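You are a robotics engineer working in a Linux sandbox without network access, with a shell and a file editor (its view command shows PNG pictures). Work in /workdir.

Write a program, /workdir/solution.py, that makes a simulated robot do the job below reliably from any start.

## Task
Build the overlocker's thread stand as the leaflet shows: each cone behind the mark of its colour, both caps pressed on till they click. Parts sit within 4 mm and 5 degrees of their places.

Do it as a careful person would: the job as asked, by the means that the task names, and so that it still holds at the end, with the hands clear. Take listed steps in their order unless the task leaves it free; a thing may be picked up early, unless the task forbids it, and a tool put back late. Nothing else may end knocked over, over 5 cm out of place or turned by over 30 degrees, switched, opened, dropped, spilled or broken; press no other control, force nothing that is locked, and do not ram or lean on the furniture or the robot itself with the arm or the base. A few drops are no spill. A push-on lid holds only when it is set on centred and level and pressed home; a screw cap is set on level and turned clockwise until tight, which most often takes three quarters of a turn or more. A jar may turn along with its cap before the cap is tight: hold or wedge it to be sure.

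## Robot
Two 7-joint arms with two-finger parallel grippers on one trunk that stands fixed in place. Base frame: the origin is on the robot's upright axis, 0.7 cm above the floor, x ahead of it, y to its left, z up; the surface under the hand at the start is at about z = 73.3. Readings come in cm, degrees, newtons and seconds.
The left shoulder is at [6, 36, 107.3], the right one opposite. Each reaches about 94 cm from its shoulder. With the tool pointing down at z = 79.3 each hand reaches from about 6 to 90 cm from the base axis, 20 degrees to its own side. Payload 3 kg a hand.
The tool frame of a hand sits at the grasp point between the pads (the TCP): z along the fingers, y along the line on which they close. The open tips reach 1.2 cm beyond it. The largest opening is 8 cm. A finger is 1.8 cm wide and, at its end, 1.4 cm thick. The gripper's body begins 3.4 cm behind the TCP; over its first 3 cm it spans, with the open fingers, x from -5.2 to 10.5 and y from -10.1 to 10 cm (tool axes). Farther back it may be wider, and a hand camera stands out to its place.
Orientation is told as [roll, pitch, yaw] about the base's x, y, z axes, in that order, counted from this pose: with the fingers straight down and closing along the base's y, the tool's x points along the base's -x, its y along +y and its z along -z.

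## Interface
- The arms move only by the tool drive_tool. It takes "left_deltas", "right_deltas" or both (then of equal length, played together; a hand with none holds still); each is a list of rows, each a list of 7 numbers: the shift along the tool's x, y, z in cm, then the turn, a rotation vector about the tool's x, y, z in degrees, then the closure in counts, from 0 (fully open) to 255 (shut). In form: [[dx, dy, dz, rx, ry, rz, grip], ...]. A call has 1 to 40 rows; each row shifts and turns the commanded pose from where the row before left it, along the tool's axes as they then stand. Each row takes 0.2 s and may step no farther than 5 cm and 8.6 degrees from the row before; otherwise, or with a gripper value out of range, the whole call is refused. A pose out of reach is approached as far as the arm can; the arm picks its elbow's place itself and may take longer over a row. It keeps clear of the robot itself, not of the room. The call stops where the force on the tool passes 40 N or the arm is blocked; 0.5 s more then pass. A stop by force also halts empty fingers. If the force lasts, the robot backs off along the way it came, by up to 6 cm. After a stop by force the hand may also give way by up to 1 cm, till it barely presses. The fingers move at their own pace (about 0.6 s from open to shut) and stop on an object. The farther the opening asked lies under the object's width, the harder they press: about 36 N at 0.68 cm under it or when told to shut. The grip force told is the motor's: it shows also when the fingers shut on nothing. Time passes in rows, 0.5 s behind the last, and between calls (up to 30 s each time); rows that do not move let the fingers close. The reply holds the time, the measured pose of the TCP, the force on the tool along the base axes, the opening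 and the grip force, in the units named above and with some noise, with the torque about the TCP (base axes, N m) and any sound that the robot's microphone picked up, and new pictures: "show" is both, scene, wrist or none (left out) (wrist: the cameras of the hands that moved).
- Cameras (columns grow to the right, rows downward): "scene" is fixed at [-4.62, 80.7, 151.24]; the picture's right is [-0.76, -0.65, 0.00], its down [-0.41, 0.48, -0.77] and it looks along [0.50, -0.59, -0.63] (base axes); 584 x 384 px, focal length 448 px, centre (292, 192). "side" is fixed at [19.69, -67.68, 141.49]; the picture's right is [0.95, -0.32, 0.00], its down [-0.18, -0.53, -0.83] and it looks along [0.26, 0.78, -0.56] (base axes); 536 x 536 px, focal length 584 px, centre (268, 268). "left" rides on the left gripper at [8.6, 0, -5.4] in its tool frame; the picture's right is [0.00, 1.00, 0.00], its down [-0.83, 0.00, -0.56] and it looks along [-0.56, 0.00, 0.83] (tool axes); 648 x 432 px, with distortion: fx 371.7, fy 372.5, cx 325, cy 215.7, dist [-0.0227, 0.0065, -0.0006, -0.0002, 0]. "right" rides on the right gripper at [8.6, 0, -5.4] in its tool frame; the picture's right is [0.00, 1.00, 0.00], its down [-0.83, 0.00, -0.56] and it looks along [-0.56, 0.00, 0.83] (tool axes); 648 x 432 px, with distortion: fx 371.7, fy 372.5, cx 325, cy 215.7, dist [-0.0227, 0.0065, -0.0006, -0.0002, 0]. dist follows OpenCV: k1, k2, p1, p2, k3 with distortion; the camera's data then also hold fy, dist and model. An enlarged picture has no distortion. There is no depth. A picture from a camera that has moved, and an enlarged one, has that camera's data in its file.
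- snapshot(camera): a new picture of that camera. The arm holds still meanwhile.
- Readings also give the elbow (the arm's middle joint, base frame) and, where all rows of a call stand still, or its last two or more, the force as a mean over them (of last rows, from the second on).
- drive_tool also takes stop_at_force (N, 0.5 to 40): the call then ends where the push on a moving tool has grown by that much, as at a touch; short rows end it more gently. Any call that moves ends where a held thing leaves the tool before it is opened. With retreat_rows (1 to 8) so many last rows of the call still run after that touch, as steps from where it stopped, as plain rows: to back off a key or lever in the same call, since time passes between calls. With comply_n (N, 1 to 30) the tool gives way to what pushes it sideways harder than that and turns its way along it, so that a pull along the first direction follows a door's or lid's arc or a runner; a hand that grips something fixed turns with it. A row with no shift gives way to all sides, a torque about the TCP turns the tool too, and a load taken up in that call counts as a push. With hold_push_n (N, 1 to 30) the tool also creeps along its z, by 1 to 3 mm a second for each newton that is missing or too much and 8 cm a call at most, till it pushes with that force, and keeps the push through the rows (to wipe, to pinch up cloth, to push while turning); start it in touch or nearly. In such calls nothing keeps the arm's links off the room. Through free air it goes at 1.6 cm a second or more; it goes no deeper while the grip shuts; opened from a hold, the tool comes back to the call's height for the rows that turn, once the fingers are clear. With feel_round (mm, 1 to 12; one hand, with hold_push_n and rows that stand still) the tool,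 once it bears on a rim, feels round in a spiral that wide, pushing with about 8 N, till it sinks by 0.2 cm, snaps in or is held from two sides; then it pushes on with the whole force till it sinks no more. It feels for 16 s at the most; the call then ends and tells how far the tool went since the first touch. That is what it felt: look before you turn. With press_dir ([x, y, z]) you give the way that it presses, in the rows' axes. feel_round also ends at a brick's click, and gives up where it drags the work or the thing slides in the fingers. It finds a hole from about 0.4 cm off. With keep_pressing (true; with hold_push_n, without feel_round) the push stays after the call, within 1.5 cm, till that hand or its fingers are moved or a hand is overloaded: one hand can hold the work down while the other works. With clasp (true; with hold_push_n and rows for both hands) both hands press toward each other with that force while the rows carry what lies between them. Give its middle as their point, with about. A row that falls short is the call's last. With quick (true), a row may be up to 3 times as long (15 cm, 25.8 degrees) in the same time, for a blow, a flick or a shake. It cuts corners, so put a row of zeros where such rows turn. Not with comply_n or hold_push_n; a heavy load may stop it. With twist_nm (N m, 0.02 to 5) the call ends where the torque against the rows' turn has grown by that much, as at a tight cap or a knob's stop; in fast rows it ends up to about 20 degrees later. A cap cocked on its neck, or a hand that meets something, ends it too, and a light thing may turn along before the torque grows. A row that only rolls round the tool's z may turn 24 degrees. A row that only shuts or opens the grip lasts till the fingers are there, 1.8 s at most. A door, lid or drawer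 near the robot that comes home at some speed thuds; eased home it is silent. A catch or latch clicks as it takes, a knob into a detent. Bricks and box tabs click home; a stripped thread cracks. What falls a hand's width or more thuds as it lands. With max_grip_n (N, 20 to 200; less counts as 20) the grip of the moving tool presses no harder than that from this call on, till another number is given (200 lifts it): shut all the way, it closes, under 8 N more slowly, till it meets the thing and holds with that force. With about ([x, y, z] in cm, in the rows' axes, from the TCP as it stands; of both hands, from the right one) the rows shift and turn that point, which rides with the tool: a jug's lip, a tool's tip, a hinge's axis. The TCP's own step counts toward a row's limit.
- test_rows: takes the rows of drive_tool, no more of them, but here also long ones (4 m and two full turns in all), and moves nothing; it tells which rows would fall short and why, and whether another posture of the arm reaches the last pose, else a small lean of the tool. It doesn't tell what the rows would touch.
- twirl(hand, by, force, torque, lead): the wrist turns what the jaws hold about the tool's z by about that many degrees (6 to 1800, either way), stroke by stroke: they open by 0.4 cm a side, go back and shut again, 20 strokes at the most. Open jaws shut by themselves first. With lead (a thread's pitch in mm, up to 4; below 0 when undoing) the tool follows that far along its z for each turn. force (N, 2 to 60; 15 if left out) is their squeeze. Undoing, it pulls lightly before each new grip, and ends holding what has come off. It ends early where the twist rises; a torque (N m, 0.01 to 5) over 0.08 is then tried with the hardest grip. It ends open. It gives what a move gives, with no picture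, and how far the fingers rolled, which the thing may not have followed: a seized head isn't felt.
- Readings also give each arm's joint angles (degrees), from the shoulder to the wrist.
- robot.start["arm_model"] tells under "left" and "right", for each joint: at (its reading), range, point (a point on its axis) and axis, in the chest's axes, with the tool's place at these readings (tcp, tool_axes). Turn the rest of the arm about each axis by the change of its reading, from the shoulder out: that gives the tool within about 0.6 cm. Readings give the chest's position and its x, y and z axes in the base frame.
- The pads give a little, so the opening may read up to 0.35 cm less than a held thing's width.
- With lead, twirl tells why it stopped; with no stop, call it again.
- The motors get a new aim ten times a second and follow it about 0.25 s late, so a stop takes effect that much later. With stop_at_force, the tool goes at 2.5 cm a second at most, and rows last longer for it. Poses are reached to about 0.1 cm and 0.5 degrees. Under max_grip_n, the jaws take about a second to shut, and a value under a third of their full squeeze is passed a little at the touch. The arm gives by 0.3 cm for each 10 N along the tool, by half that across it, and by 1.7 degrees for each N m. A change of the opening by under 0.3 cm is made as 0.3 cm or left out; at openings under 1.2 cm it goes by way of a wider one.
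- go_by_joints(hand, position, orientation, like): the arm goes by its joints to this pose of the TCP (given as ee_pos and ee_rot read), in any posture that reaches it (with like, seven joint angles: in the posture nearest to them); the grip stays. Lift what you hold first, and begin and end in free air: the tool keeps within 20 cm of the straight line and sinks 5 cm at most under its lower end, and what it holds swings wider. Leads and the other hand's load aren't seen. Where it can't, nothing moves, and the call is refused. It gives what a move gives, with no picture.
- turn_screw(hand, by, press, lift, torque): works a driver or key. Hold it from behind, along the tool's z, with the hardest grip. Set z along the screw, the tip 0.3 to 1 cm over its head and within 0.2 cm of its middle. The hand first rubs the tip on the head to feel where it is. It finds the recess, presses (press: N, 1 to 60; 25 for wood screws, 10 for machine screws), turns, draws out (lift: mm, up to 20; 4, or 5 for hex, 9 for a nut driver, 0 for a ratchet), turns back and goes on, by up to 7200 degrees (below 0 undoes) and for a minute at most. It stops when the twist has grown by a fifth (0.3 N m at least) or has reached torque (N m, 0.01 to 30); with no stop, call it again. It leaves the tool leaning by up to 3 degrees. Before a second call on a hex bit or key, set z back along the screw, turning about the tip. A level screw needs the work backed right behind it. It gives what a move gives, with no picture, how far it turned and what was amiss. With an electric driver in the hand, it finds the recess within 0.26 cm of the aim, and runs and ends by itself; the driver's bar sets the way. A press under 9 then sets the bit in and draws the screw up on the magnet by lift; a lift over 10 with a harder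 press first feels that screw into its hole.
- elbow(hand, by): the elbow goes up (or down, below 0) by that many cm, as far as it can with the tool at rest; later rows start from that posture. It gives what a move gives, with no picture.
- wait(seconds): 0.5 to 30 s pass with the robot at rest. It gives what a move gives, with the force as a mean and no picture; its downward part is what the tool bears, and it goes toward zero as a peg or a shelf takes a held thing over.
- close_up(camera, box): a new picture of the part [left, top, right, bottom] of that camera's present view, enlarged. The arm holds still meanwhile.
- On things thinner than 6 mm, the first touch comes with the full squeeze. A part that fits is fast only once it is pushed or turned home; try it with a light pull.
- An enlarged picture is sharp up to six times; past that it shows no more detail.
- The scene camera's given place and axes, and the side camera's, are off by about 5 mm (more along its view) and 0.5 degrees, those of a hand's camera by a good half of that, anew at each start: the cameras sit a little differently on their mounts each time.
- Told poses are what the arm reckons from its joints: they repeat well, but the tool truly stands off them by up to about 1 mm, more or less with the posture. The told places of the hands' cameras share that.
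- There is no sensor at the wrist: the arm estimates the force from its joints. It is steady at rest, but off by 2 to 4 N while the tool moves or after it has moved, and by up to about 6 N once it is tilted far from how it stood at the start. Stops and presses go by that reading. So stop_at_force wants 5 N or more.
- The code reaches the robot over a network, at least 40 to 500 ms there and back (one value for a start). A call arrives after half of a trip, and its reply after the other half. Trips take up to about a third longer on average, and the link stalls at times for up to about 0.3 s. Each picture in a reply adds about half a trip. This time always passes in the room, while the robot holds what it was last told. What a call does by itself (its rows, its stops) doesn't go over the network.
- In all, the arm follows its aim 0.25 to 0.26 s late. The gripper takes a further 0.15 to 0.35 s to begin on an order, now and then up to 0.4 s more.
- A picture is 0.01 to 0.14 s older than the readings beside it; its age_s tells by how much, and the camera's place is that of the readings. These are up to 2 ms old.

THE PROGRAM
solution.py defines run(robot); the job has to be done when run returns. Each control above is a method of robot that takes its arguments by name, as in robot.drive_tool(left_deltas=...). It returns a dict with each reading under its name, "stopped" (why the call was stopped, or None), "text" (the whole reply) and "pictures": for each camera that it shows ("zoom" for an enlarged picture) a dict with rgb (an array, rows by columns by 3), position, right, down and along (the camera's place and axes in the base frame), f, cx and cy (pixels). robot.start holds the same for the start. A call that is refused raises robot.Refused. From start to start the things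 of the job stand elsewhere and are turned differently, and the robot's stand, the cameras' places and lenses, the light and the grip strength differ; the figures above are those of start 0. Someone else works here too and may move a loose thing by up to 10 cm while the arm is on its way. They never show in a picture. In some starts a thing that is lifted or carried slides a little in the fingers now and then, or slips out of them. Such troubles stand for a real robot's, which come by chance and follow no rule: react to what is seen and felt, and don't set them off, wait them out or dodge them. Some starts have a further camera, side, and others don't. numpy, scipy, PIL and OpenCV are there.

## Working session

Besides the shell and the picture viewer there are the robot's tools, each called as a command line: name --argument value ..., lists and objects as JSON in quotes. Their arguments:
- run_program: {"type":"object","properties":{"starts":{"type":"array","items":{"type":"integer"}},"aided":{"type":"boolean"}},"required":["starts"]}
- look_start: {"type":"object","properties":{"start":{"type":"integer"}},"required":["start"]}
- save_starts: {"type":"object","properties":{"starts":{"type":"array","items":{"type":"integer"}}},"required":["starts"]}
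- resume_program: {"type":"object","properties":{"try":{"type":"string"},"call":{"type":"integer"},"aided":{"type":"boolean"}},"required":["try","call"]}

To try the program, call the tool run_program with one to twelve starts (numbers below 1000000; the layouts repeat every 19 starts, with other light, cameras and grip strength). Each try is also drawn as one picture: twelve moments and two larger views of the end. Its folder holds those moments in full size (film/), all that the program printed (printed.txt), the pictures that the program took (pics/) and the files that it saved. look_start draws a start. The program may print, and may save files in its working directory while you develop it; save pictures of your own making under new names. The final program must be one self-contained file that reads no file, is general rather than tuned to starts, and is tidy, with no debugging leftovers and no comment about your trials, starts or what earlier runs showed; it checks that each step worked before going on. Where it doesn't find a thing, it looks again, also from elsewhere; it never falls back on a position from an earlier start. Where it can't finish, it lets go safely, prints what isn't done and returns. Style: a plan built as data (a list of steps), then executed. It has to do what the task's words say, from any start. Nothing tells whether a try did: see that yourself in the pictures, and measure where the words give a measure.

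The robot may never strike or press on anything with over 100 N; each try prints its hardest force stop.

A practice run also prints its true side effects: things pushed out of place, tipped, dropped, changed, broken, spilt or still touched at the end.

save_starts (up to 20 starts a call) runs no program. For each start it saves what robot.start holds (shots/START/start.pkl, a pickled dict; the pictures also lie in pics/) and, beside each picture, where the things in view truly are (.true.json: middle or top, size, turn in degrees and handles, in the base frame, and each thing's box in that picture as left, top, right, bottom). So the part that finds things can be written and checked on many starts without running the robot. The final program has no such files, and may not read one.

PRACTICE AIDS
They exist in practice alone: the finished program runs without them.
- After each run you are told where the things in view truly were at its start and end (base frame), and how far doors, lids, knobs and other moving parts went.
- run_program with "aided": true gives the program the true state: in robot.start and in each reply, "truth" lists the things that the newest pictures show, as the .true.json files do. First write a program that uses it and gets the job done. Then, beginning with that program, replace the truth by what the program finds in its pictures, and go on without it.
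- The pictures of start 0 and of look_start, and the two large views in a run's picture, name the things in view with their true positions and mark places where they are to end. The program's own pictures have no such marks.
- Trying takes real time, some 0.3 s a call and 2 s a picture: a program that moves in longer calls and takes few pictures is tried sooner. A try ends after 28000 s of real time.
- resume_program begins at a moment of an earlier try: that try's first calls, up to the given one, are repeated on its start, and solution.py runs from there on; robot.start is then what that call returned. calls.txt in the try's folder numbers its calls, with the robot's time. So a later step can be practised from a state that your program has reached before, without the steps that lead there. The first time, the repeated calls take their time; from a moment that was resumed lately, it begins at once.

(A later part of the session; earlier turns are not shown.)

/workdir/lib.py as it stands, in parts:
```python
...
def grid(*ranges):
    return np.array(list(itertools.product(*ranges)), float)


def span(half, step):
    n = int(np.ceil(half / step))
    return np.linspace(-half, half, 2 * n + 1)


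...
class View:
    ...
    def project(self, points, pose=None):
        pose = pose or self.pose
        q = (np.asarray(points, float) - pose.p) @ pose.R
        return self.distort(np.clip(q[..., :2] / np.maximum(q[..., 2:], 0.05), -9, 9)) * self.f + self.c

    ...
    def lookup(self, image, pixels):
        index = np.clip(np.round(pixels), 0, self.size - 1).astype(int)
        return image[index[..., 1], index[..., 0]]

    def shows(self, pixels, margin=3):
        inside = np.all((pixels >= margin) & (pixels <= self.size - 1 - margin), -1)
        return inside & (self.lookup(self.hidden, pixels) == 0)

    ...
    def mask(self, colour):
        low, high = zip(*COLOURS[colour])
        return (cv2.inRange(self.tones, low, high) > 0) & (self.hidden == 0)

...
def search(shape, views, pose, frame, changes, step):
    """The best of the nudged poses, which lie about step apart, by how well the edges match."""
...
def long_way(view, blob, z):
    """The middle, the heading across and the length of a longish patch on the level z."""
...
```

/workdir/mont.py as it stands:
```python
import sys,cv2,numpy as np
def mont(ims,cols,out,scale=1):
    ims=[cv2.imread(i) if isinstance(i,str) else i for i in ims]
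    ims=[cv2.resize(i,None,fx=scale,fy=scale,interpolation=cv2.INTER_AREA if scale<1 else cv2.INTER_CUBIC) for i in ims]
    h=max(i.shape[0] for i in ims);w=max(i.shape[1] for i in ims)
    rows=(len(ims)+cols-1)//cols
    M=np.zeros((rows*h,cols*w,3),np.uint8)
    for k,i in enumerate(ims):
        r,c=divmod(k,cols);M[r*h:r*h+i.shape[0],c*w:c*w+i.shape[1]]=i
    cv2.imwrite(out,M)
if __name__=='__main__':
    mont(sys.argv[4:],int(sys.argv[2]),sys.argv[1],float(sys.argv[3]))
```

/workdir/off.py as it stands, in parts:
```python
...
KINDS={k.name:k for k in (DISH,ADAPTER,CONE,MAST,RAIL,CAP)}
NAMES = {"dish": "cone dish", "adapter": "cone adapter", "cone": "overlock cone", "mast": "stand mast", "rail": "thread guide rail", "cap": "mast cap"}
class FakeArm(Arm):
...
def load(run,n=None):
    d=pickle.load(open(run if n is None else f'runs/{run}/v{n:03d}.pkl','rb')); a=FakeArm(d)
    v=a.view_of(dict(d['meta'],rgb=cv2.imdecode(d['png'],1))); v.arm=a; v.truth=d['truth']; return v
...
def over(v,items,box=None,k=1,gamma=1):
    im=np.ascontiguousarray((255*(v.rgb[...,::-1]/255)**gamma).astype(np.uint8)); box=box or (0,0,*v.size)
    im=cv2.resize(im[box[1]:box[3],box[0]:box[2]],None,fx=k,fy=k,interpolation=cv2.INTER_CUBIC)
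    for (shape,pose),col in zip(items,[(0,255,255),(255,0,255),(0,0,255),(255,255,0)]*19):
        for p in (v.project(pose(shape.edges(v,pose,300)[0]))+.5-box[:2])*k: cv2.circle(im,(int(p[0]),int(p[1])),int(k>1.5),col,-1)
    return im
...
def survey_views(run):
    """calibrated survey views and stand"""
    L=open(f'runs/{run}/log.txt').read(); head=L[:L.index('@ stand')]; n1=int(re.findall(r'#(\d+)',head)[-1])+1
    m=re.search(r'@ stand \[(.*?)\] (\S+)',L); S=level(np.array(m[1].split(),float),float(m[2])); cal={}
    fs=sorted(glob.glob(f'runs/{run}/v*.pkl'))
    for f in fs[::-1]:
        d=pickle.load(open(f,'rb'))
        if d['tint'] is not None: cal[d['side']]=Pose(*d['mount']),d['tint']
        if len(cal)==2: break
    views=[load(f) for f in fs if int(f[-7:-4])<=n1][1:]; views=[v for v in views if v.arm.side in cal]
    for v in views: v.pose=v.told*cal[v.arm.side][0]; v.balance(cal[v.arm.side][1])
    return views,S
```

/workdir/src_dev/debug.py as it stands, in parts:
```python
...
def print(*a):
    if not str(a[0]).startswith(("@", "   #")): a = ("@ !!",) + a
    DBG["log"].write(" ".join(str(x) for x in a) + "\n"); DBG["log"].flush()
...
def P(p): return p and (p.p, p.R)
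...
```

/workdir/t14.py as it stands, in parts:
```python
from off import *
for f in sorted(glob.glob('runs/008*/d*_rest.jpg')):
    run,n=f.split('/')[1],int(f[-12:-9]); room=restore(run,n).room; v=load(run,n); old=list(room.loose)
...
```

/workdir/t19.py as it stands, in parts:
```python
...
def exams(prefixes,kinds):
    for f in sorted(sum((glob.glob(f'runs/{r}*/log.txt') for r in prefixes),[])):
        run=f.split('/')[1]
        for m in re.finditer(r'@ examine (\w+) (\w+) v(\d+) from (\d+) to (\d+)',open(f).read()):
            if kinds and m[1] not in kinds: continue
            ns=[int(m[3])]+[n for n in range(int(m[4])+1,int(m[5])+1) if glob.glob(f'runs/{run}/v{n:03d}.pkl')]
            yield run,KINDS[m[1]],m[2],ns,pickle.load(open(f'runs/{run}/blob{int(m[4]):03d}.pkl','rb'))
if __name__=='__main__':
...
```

View /workdir/v/a.jpg

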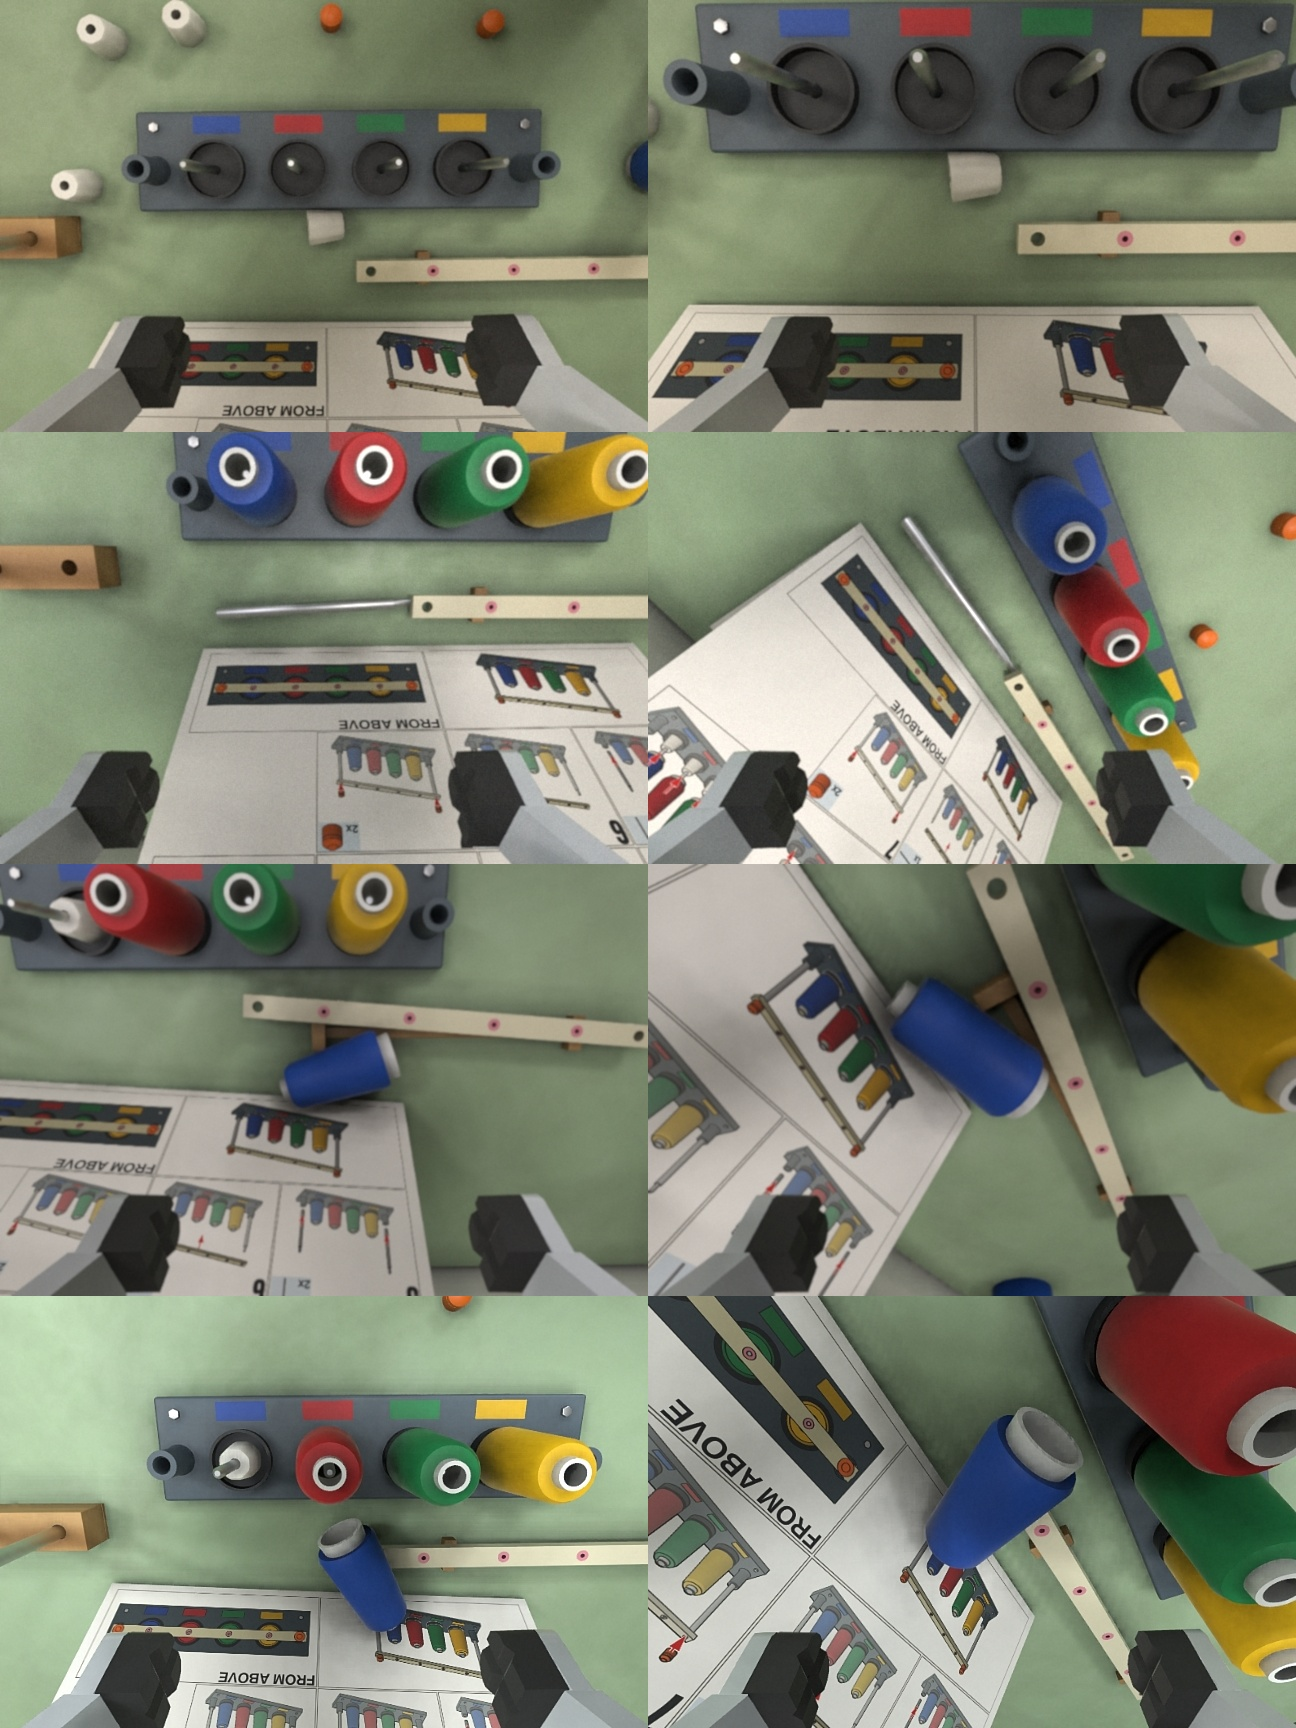

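```bash
cd /workdir && for f in runs/00[5-9]_*/log.txt runs/01[0-2]*/log.txt; do python3 - $f <<'E'
import sys,re
L=open(sys.argv[1]).read().split('\n')
for i,l in enumerate(L):
    if 'slipped out' in l and l.startswith('@') and not any('DROP' in x for x in L[i-5:i]):
        t=[x for x in L[:i] if x.startswith('@ take')][-1]
        c=[x for x in L[i-4:i] if x.startswith('   #')]
        s=[x for x in c if 'STOP' in x] or c[-1:]
        m=re.search(r'#(\d+) (\S+) (\w+) .*?(\[.*?\])',s[0])
        e=next((x for x in L[i:] if x.startswith('@ examine') and 'None' not in x),'')
        print(sys.argv[1][5:-8],l[5:25],'| take',re.search(r'\[.*?\]',t)[0],'| at',m[2],m[3],m[4],'| found',re.sub(r'.*array\(','',e)[:45])
E
done
```

```text
007_start6 dish on pin 4: the d | take [ 62.71 -24.43  74.25] | at 226.1 r23 [61.46, -2.74, 95.71] | found 
009_start1 adapter on pin 4: th | take [68.56 -7.95 74.69] | at 357.7 l28 [68.06, -4.99, 88.59] | found [63.59, -6.79, 74.65]), 0.9, 'tilt 96.0 err [
009_start1 blue cone: the cone  | take [59.63 46.26 78.34] | at 625.5 l37 [62.89, 39.28, 91.13] | found [82.58, 56.6 , 75.53]), 0.64, 'tilt 94.1 err 
010_start40 dish on pin 1: the d | take [34.63 -1.12 74.17] | at 153.0 l33 [58.18, 32.99, 88.86] | found [51.41, 38.06, 75.01]), 0.8, 'tilt 21.0 err [
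010_start41 dish on pin 1: the d | take [46.86 -4.69 73.95] | at 107.7 l29 [56.32, 20.9, 88.86] | found [56.69, 18.52, 75.35]), 0.76, 'tilt 0.0 err [
010_start43 dish on pin 4: the d | take [ 60.65 -27.97  74.81] | at 199.0 r38 [62.05, -25.26, 90.52] | found [ 63.13, -24.94,  74.81]), 0.78, 'tilt 0.0 er
011_start41 adapter on pin 2: th | take [35.94 -1.17 74.97] | at 285.5 l28 [46.8, 7.22, 80.95] | found [44.99,  5.57, 74.97]), 0.81, 'tilt 0.0 err [
011_start41 guide rail: the rail | take [65.51 38.91 75.07] | at 718.9 l6 [65.52, 39.01, 78.25] | found [65.62, 38.9 , 74.97]), 0.89, 'tilt 7.5 err [
011_start43 dish on pin 2: the d | take [72.83 -4.86 74.81] | at 131.3 l38 [72.84, -4.84, 85.17] | found [72.81, -4.86, 74.81]), 0.62, 'tilt 0.0 err [
012_start57 red cone: the cone h | take [37.84 54.99 78.32] | at 961.8 l2 [37.81, 54.94, 84.82] | found [38.26, 54.11, 78.32]), 0.93, 'tilt 0.0 err [
012_start59 dish on pin 4: the d | take [ 70.82 -18.18  75.13] | at 317.8 r34 [70.75, -17.92, 86.22] | found [ 70.87, -18.1 ,  75.13]), 0.85, 'tilt 0.0 er
```

```bash
cd /workdir && python3 -c "
from off import *
last=None
for f in sorted(glob.glob('runs/012_start62/v*.pkl'),key=lambda f:int(f.split('/v')[-1][:-4])):
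    d=pickle.load(open(f,'rb')); c=[(np.round(t['centre']).tolist(),t['tilt']) for t in d['truth'] or [] if t['name']=='mast cap']
    if len(c)==2 and c!=last: print(f,c); last=c
    if len(c)==2: lf=f
print(lf)
"; grep -E "^@ (!!|examine|DROP|take)" runs/012_start62/log.txt | grep -v None | cut -c1-150 | sed -n '14,75p'
```

```text
@ take right adapter [42.13 14.44 74.61] tilt 95 open 4.7 lean,yaw [ 0. 34.  0.] 28 cost 4.2
@ !! adapter on pin 3: the adapter is put down on a free spot
@ examine adapter white v196 from 196 to 202 (array([42.66, 14.65, 74.58]), 0.98, 'tilt 95.4 err [-0.04 -0.05 -0.02] truetilt 96')
@ take left adapter [42.66 14.65 74.58] tilt 95 open 4.7 lean,yaw [ 0. 42.  0.] 26 cost 3.8
@ !! adapter on pin 3: the adapter is put down on a free spot
@ examine adapter white v217 from 217 to 223 (array([42.17, 14.64, 74.66]), 0.76, 'tilt 0.0 err [-0.13  0.04 -0.04] truetilt 0')
@ take right adapter [42.17 14.64 74.66] tilt 0 open 4.7 lean,yaw [  0. -12.   0.] 30 cost 0.9
@ take right adapter [ 45.69 -11.09  74.66] tilt 0 open 4.7 lean,yaw [ 0. 12.  0.] 30 cost 3.4
@ take left cone [59.35 48.75 78.31] tilt 0 open 6.9 lean,yaw [0. 0. 0.] 10 cost -3.7
@ take left cone [40.49 35.13 78.31] tilt 0 open 6.9 lean,yaw [0. 0. 0.] 0 cost -0.8
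@ DROP at [53.96, 21.95, 99.08]
@ !! green cone: the cone has slipped out of the fingers
@ examine cone green v292 from 292 to 298 (array([39.77, 23.52, 75.5 ]), 0.74, 'tilt 93.3 err [-0.13  0.02 -0.  ] truetilt 94')
@ take right cone [39.77 23.52 75.5 ] tilt 93 open 6.9 lean,yaw [-0. 50.  0.] 156 cost 6.2
@ !! green cone: the right arm doesn't get to its pose
@ examine cone green v311 from 311 to 317 (array([39.74, 23.52, 75.44]), 0.77, 'tilt 93.8 err [-0.16  0.02 -0.06] truetilt 94')
@ take right cone [39.74 23.52 75.44] tilt 94 open 6.9 lean,yaw [-0. 50.  0.] 156 cost 6.3
@ !! green cone: the right arm doesn't get to its pose
@ examine cone green v330 from 330 to 336 (array([39.76, 23.52, 75.47]), 0.78, 'tilt 93.7 err [-0.14  0.02 -0.03] truetilt 94')
@ take right cone [39.76 23.52 75.47] tilt 94 open 6.9 lean,yaw [-0. 50.  0.] 156 cost 6.3
@ !! green cone: the right arm doesn't get to its pose
@ examine cone green v349 from 349 to 355 (array([39.76, 23.51, 75.48]), 0.8, 'tilt 93.6 err [-0.14  0.01 -0.02] truetilt 94')
@ take right cone [39.76 23.51 75.48] tilt 94 open 6.9 lean,yaw [-0. 50.  0.] 156 cost 6.3
@ !! green cone: the right arm doesn't get to its pose
@ examine cone green v368 from 368 to 374 (array([39.76, 23.53, 75.48]), 0.79, 'tilt 93.8 err [-0.14  0.03 -0.02] truetilt 94')
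@ take right cone [39.76 23.53 75.48] tilt 94 open 6.9 lean,yaw [-0. 50.  0.] 156 cost 6.3
@ !! green cone: the cone is put down on a free spot
@ examine cone green v389 from 389 to 395 (array([41.1 , 17.13, 75.45]), 0.8, 'tilt 94.3 err [-0.1   0.03 -0.05] truetilt 94')
@ take right cone [41.1  17.13 75.45] tilt 94 open 6.9 lean,yaw [-0. 34.  0.] 146 cost 5.3
@ !! green cone: the cone is put down on a free spot
@ examine cone green v409 from 409 to 415 (array([43.58, 18.02, 75.41]), 0.71, 'tilt 93.2 err [-0.12  0.02 -0.09] truetilt 94')
@ take right cone [43.58 18.02 75.41] tilt 93 open 6.9 lean,yaw [  0. -12.   0.] 55 cost 5.0
@ !! green cone: the cone is put down on a free spot
@ examine cone green v429 from 429 to 435 (array([39.59,  9.26, 75.5 ]), 0.73, 'tilt 93.8 err [-0.01 -0.04 -0.  ] truetilt 94')
@ take left cone [39.59  9.26 75.5 ] tilt 94 open 6.9 lean,yaw [ 0. 42.  0.] -62 cost 5.2
@ !! green cone: the cone is put down on a free spot
@ examine cone green v451 from 451 to 457 (array([42.21, 16.13, 78.31]), 0.89, 'tilt 0.0 err [-0.09  0.03  0.01] truetilt 0')
@ take left cone [42.21 16.13 78.31] tilt 0 open 6.9 lean,yaw [0. 0. 0.] -30 cost 0.3
@ take left cone [49.45 49.56 78.31] tilt 0 open 6.9 lean,yaw [0. 0. 0.] 30 cost -3.1
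@ DROP at [56.87, 33.41, 99.01]
@ !! red cone: the cone has slipped out of the fingers
@ examine cone red v486 from 486 to 492 (array([65.35, 63.06, 75.25]), 0.67, 'tilt 95.2 err [-0.05 -0.24 -0.25] truetilt 94')
@ take left cone [65.35 63.06 75.25] tilt 95 open 6.9 lean,yaw [ -0. -12.   0.] 85 cost 0.7
@ !! red cone: the cone isn't where it was
@ examine cone red v496 from 496 to 502 (array([65.36, 63.21, 75.35]), 0.87, 'tilt 93.2 err [-0.04 -0.09 -0.15] truetilt 94')
@ take left cone [65.36 63.21 75.35] tilt 93 open 6.9 lean,yaw [ -0. -12.   0.] 85 cost 0.4
@ !! red cone: the cone is put down on a free spot
@ examine cone red v517 from 517 to 523 (array([42.08, 14.28, 78.31]), 0.93, 'tilt 0.0 err [-0.02 -0.02  0.01] truetilt 0')
@ take right cone [42.08 14.28 78.31] tilt 0 open 6.9 lean,yaw [0. 0. 0.] 50 cost 0.3
@ take left cone [50.18 38.04 78.31] tilt 0 open 6.9 lean,yaw [0. 0. 0.] 0 cost -2.0
@ take left mast [ 60.84 -16.07  82.77] tilt 0 open 2.7 lean,yaw [0. 0. 0.] -50 cost 3.7
@ DROP at [62.85, 17.73, 104.7]
@ !! left mast: the mast has slipped out of the fingers
@ take left mast [ 60.3  -22.42  82.76] tilt 0 open 2.7 lean,yaw [  0. -12.   0.] -30 cost 5.3
@ examine mast steel v709 from 715 to 721 (array([63.25, 29.37, 74.07]), 0.67, 'tilt 92.2 err [-0.15 -0.03  0.37] truetilt 90')
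@ take left mast [63.25 29.37 74.07] tilt 92 open 2.7 lean,yaw [-10.29 -23.75   0.  ] -79 cost 8.3
@ DROP at [62.06, 10.55, 92.99]
@ !! right mast: the mast has slipped out of the fingers
@ examine mast steel v795 from 801 to 807 (array([57.36, 12.2 , 75.04]), 0.52, 'tilt 90.2 err [-0.04 -0.2  -0.06] truetilt 90')
@ !! right mast: the mast is pushed into the open
@ examine mast steel v822 from 822 to 828 (array([57.51, 11.77, 75.1 ]), 0.53, 'tilt 88.6 err [ 0.01 -0.23 -0.  ] truetilt 90')
@ !! right mast: the mast is pushed into the openTraceback (most recent call last):
  File "<string>", line 8, in <module>
    print(lf)
          ^^
NameError: name 'lf' is not defined. Did you mean: 'f'?
```

```bash
cd /workdir && python3 -c "
from off import *
last=None
for f in sorted(glob.glob('runs/012_start62/v*.pkl'),key=lambda f:int(f.split('/v')[-1][:-4])):
    d=pickle.load(open(f,'rb')); c=[(t['name'],np.round(t['centre']).tolist(),t['tilt']) for t in d['truth'] or [] if 'cap' in t['name']]
    for x in c:
        last=last or []
        if x not in last: print(f,x); last.append(x)
"; grep "^@   cap" runs/012_start62/log.txt; ls runs/012_start62 | grep -v -E "^(v|d|blob)[0-9]"; grep -E "^@ (!!|examine|DROP|take)" runs/012_start62/log.txt | cut -c1-150 | sed -n '1,14p'
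```

```text
runs/012_start62/v003.pkl ('mast cap', [40.0, 26.0, 74.0], 0)
runs/012_start62/v292.pkl ('mast cap', [-39.0, -202.0, 0.0], 90)
runs/012_start62/v294.pkl ('mast cap', [-49.0, -220.0, 0.0], 90)
@   cap orange 1.0 tilt 0.0 err [-0.03  0.03 -0.04] truetilt 0
@   cap orange 1.0 tilt 0.0 err [  4.27 -21.2   -0.04] truetilt 0
calls.txt
end.pkl
film
film.png
log.txt
pics
printed.txt
solution.py
@ take left dish [64.12  5.36 73.66] tilt 0 open 6.9 lean,yaw [ 0. 12.  0.] 10 cost 1.8
@ take left dish [62.44 -9.03 73.66] tilt 0 open 6.9 lean,yaw [  0. -12.   0.] -70 cost 4.5
@ take left dish [ 37.88 -23.15  73.66] tilt 0 open 6.9 lean,yaw [  0. -12.   0.] -60 cost 4.7
@ take right dish [ 50.26 -32.11  73.66] tilt 0 open 6.9 lean,yaw [ 0. 12.  0.] 10 cost 5.5
@ take right adapter [34.11 22.27 74.66] tilt 0 open 4.7 lean,yaw [  0. -12.   0.] 60 cost 0.2
@ take right adapter [44.64  9.91 74.66] tilt 0 open 4.7 lean,yaw [ 0. 12.  0.] 50 cost 1.6
@ take right adapter [37.82  0.77 74.66] tilt 0 open 4.7 lean,yaw [ 0. 12.  0.] 50 cost 2.5
@ DROP at [42.07, 3.03, 81.84]
@ !! adapter on pin 3: the adapter has slipped out of the fingers
@ examine adapter white v157 from 157 to 163 (array([43.83, -5.1 , 74.54]), 0.97, 'tilt 95.1 err [-0.07  0.   -0.06] truetilt 96')
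@ take right adapter [43.83 -5.1  74.54] tilt 95 open 4.7 lean,yaw [-20.06  11.51   0.  ] -1 cost 12.9
@ !! adapter on pin 3: the adapter is put down on a free spot
@ examine adapter white v176 from 176 to 182 (array([42.13, 14.44, 74.61]), 0.92, 'tilt 95.3 err [-0.07 -0.06  0.01] truetilt 96')
@ take right adapter [42.13 14.44 74.61] tilt 95 open 4.7 lean,yaw [ 0. 34.  0.] 28 cost 4.2
```

```bash
cd /workdir && cat > t26.py <<'E'
from off import *
import sys
ims=[]
for run in sys.argv[1].split(','):
  for l in open(f'runs/{run}/log.txt'):
    m=re.match(r'@ examine (\w+) (\w+) v(\d+) from (\d+) to (\d+) (.*)',l)
    if m and m[1] in sys.argv[2:]:
        v=load(run,int(m[3])); blob=pickle.load(open(f'runs/{run}/blob{int(m[4]):03d}.pkl','rb')).astype(int)
        im=over(v,[]); mask=np.zeros(im.shape[:2],np.uint8); mask[blob[:,1],blob[:,0]]=1
        cv2.drawContours(im,cv2.findContours(mask,0,1)[0],-1,(255,0,255),1)
        c=np.clip(blob.mean(0).astype(int),90,v.size-90); im=im[c[1]-90:c[1]+90,c[0]-90:c[0]+90].copy()
        cv2.putText(im,f"{m[3]} {m[6][:4]} L{long_way(v,blob,75)[2]:.0f}",(2,14),0,0.5,(0,255,255),1); ims.append(im)
print(len(ims)); mont(ims[:40],8,'v/a.jpg')
E
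python3 t26.py 012_start62,012_start59,012_start57 mast
```

```text
124
```

View /workdir/v/a.jpg

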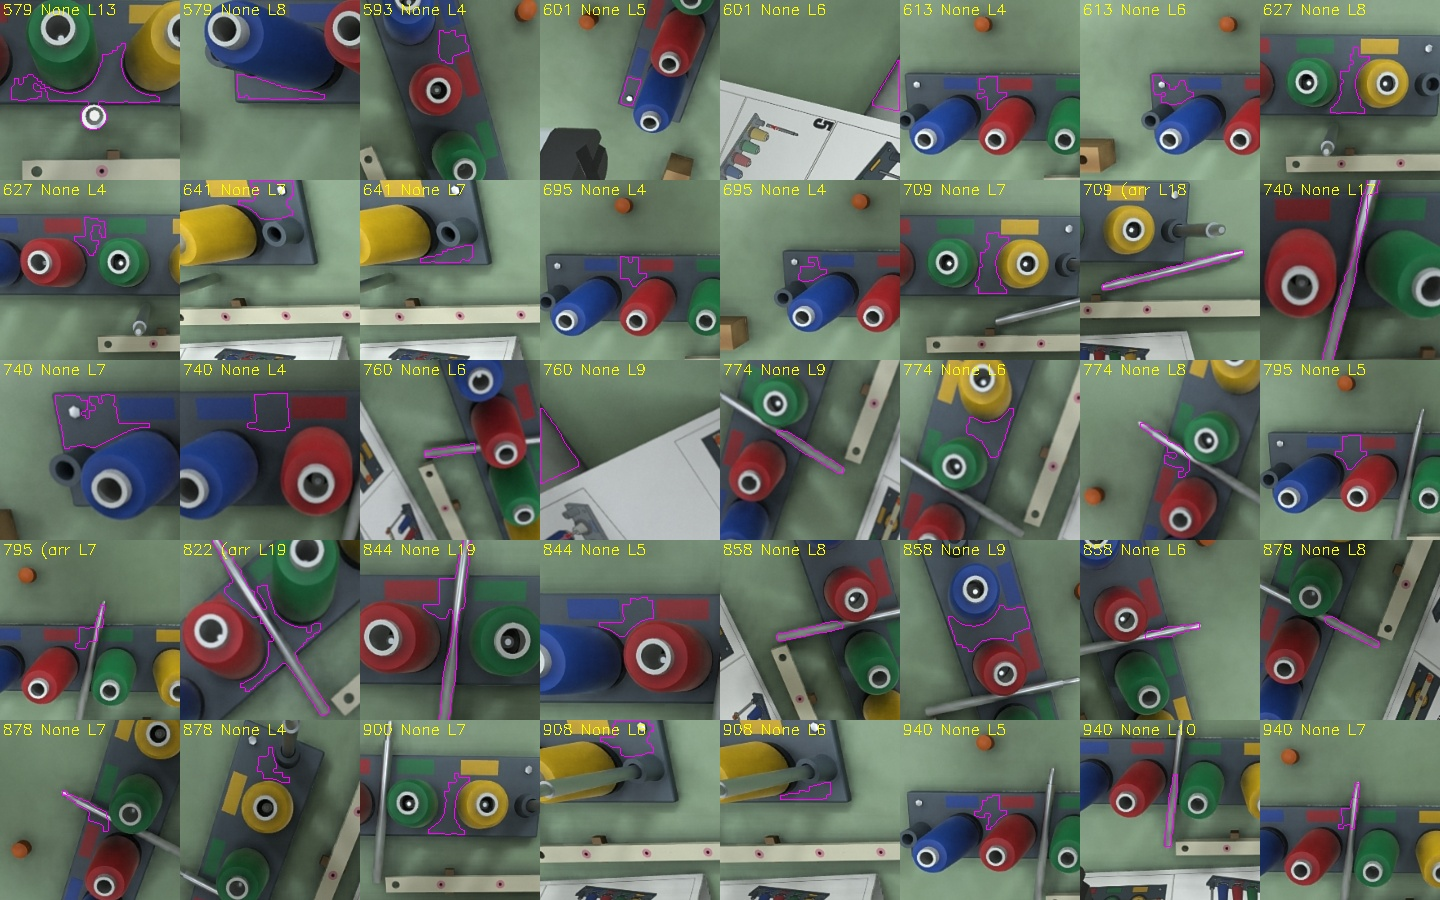

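```bash
cd /workdir && cat t19.py; cat > t27.py <<'E'
from off import *
import sys
# tones of plate and of lying masts
for run in sorted(glob.glob('runs/008*')+glob.glob('runs/01[0-2]*')):
    run=run[5:]; P=[];M=[]
    fs=sorted(glob.glob(f'runs/{run}/v*.pkl')); 
    for f in fs[20::max(3,len(fs)//60)]:
        v=load(f); S=v.arm.stand
        if S is None or v.arm.held: continue
        px=v.project(S(grid((-5.3,-3.1,3.1),span(16,1),[0]))); ok=v.shows(px)
        if ok.sum()>50: P.append(np.median(v.lookup(v.tones,px[ok]),0))
        for t in v.truth or []:
            if t['name']=='stand mast' and t['tilt']>60:
                px=v.project(np.array([t['centre']])+[0,0,.2])
                if v.shows(px)[0]: M.append(v.lookup(v.tones,px)[0])
    print(run,'plate',np.percentile(P,[10,50,90],axis=0).T.ravel(),'mast',len(M) and np.percentile(M,[10,50,90],axis=0).T.ravel())
E
python3 t27.py
```

```text
# replays all 'examine' calls of runs: t19.py runprefixes kinds
from off import *
import sys,time
def exams(prefixes,kinds):
    for f in sorted(sum((glob.glob(f'runs/{r}*/log.txt') for r in prefixes),[])):
        run=f.split('/')[1]
        for m in re.finditer(r'@ examine (\w+) (\w+) v(\d+) from (\d+) to (\d+)',open(f).read()):
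            if kinds and m[1] not in kinds: continue
            ns=[int(m[3])]+[n for n in range(int(m[4])+1,int(m[5])+1) if glob.glob(f'runs/{run}/v{n:03d}.pkl')]
            yield run,KINDS[m[1]],m[2],ns,pickle.load(open(f'runs/{run}/blob{int(m[4]):03d}.pkl','rb'))
if __name__=='__main__':
    ims=[]
    for run,kind,c,ns,blob in exams(sys.argv[1].split(','),sys.argv[2:]):
        room=restore(run,ns[0]).room; views=[load(run,n) for n in ns]; t0=time.time()
        p=fit_any_way(views,kind,c,blob,room.table_z); spot=views[0].on_level(blob.mean(0),room.table_z+1.5); t=truth_of(views[-1],kind,spot) or dict(centre=spot,tilt=None)
        print(run,kind.name,ns[0],'true',t['tilt'],round(t['centre'][2]-room.table_z,2),p and f'sup {p.score:.2f} ev {evidence(kind.shape,views,p):.1f} tilt {p.tilt:.1f} err {p.centre-t["centre"]}',f'{time.time()-t0:.1f}s')
        for v in (views+views[-1:]*3)[:4]:
            cc=p.centre if p else spot
            h=int(np.clip(0.95*v.scale(cc)*max(kind.height,2*kind.radius,40*(kind is RAIL)),20,200)); x,y=np.clip(v.project(cc).astype(int),h,v.size-h)
            ims.append(cv2.resize(over(v,[(kind.shape,p.pose)] if p else [],(x-h,y-h,x+h,y+h),200/2/h,0.7),(200,200)))
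    mont(ims,8,'v/a.jpg')
008_start19 plate [ 0.02  0.02  0.03  0.25  0.27  0.29 -0.63 -0.45 -0.33] mast [0.11 0.12 0.12 0.2  0.22 0.22 0.03 0.34 0.41]
008_start24 plate [ 0.02  0.03  0.04  0.25  0.27  0.28 -0.59 -0.48 -0.36] mast 0
008_start27 plate [ 0.02  0.02  0.03  0.27  0.28  0.29 -0.58 -0.41 -0.27] mast [ 0.11  0.12  0.27 -0.46  0.22  0.23 -0.25  0.09  0.28]
010_start38 plate [ 0.02  0.03  0.04  0.27  0.28  0.28 -0.77 -0.64 -0.54] mast 0
010_start39 plate [ 0.02  0.03  0.05  0.28  0.28  0.29 -0.57 -0.41 -0.33] mast 0
010_start40 plate [ 0.01  0.02  0.04  0.27  0.27  0.28 -0.51 -0.38 -0.27] mast 0
010_start41 plate [ 0.02  0.02  0.03  0.27  0.27  0.29 -0.56 -0.44 -0.32] mast 0
010_start42 plate [ 0.02  0.02  0.03  0.26  0.28  0.29 -0.61 -0.46 -0.35] mast 0
010_start43 plate [ 0.02  0.03  0.04  0.27  0.28  0.3  -0.64 -0.43 -0.4 ] mast [0.11 0.11 0.11 0.22 0.22 0.22 0.19 0.19 0.19]
010_start44 plate [ 0.02  0.03  0.04  0.24  0.27  0.28 -0.6  -0.54 -0.45] mast 0
010_start45 plate [ 0.02  0.03  0.04  0.26  0.28  0.29 -0.58 -0.54 -0.45] mast 0
010_start46 plate [ 0.02  0.03  0.03  0.24  0.28  0.28 -0.62 -0.45 -0.39] mast 0
011_start41 plate [ 0.02  0.02  0.04  0.21  0.27  0.28 -0.64 -0.55 -0.41] mast 0
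011_start43 plate [ 0.02  0.03  0.04  0.25  0.28  0.29 -0.59 -0.52 -0.4 ] mast 0
012_start57 plate [ 0.01  0.02  0.04  0.24  0.26  0.27 -0.73 -0.59 -0.34] mast 0
012_start58 plate [ 0.02  0.03  0.04  0.27  0.27  0.29 -0.61 -0.5  -0.48] mast 0
012_start59 plate [ 0.02  0.03  0.06  0.25  0.26  0.28 -0.66 -0.5  -0.38] mast [ 0.11  0.12  0.13  0.2   0.21  0.23 -0.01  0.15  0.4 ]
012_start60 plate [ 0.02  0.02  0.04 -0.14  0.28  0.29 -0.54 -0.39 -0.28] mast 0
012_start61 plate [ 0.02  0.03  0.06  0.2   0.26  0.29 -0.88 -0.49 -0.37] mast 0
012_start62 plate [ 0.01  0.03  0.04  0.24  0.27  0.29 -0.75 -0.6  -0.52] mast [ 0.11  0.13  1.48  0.15  0.17  0.25 -1.49 -0.19 -0.04]
```

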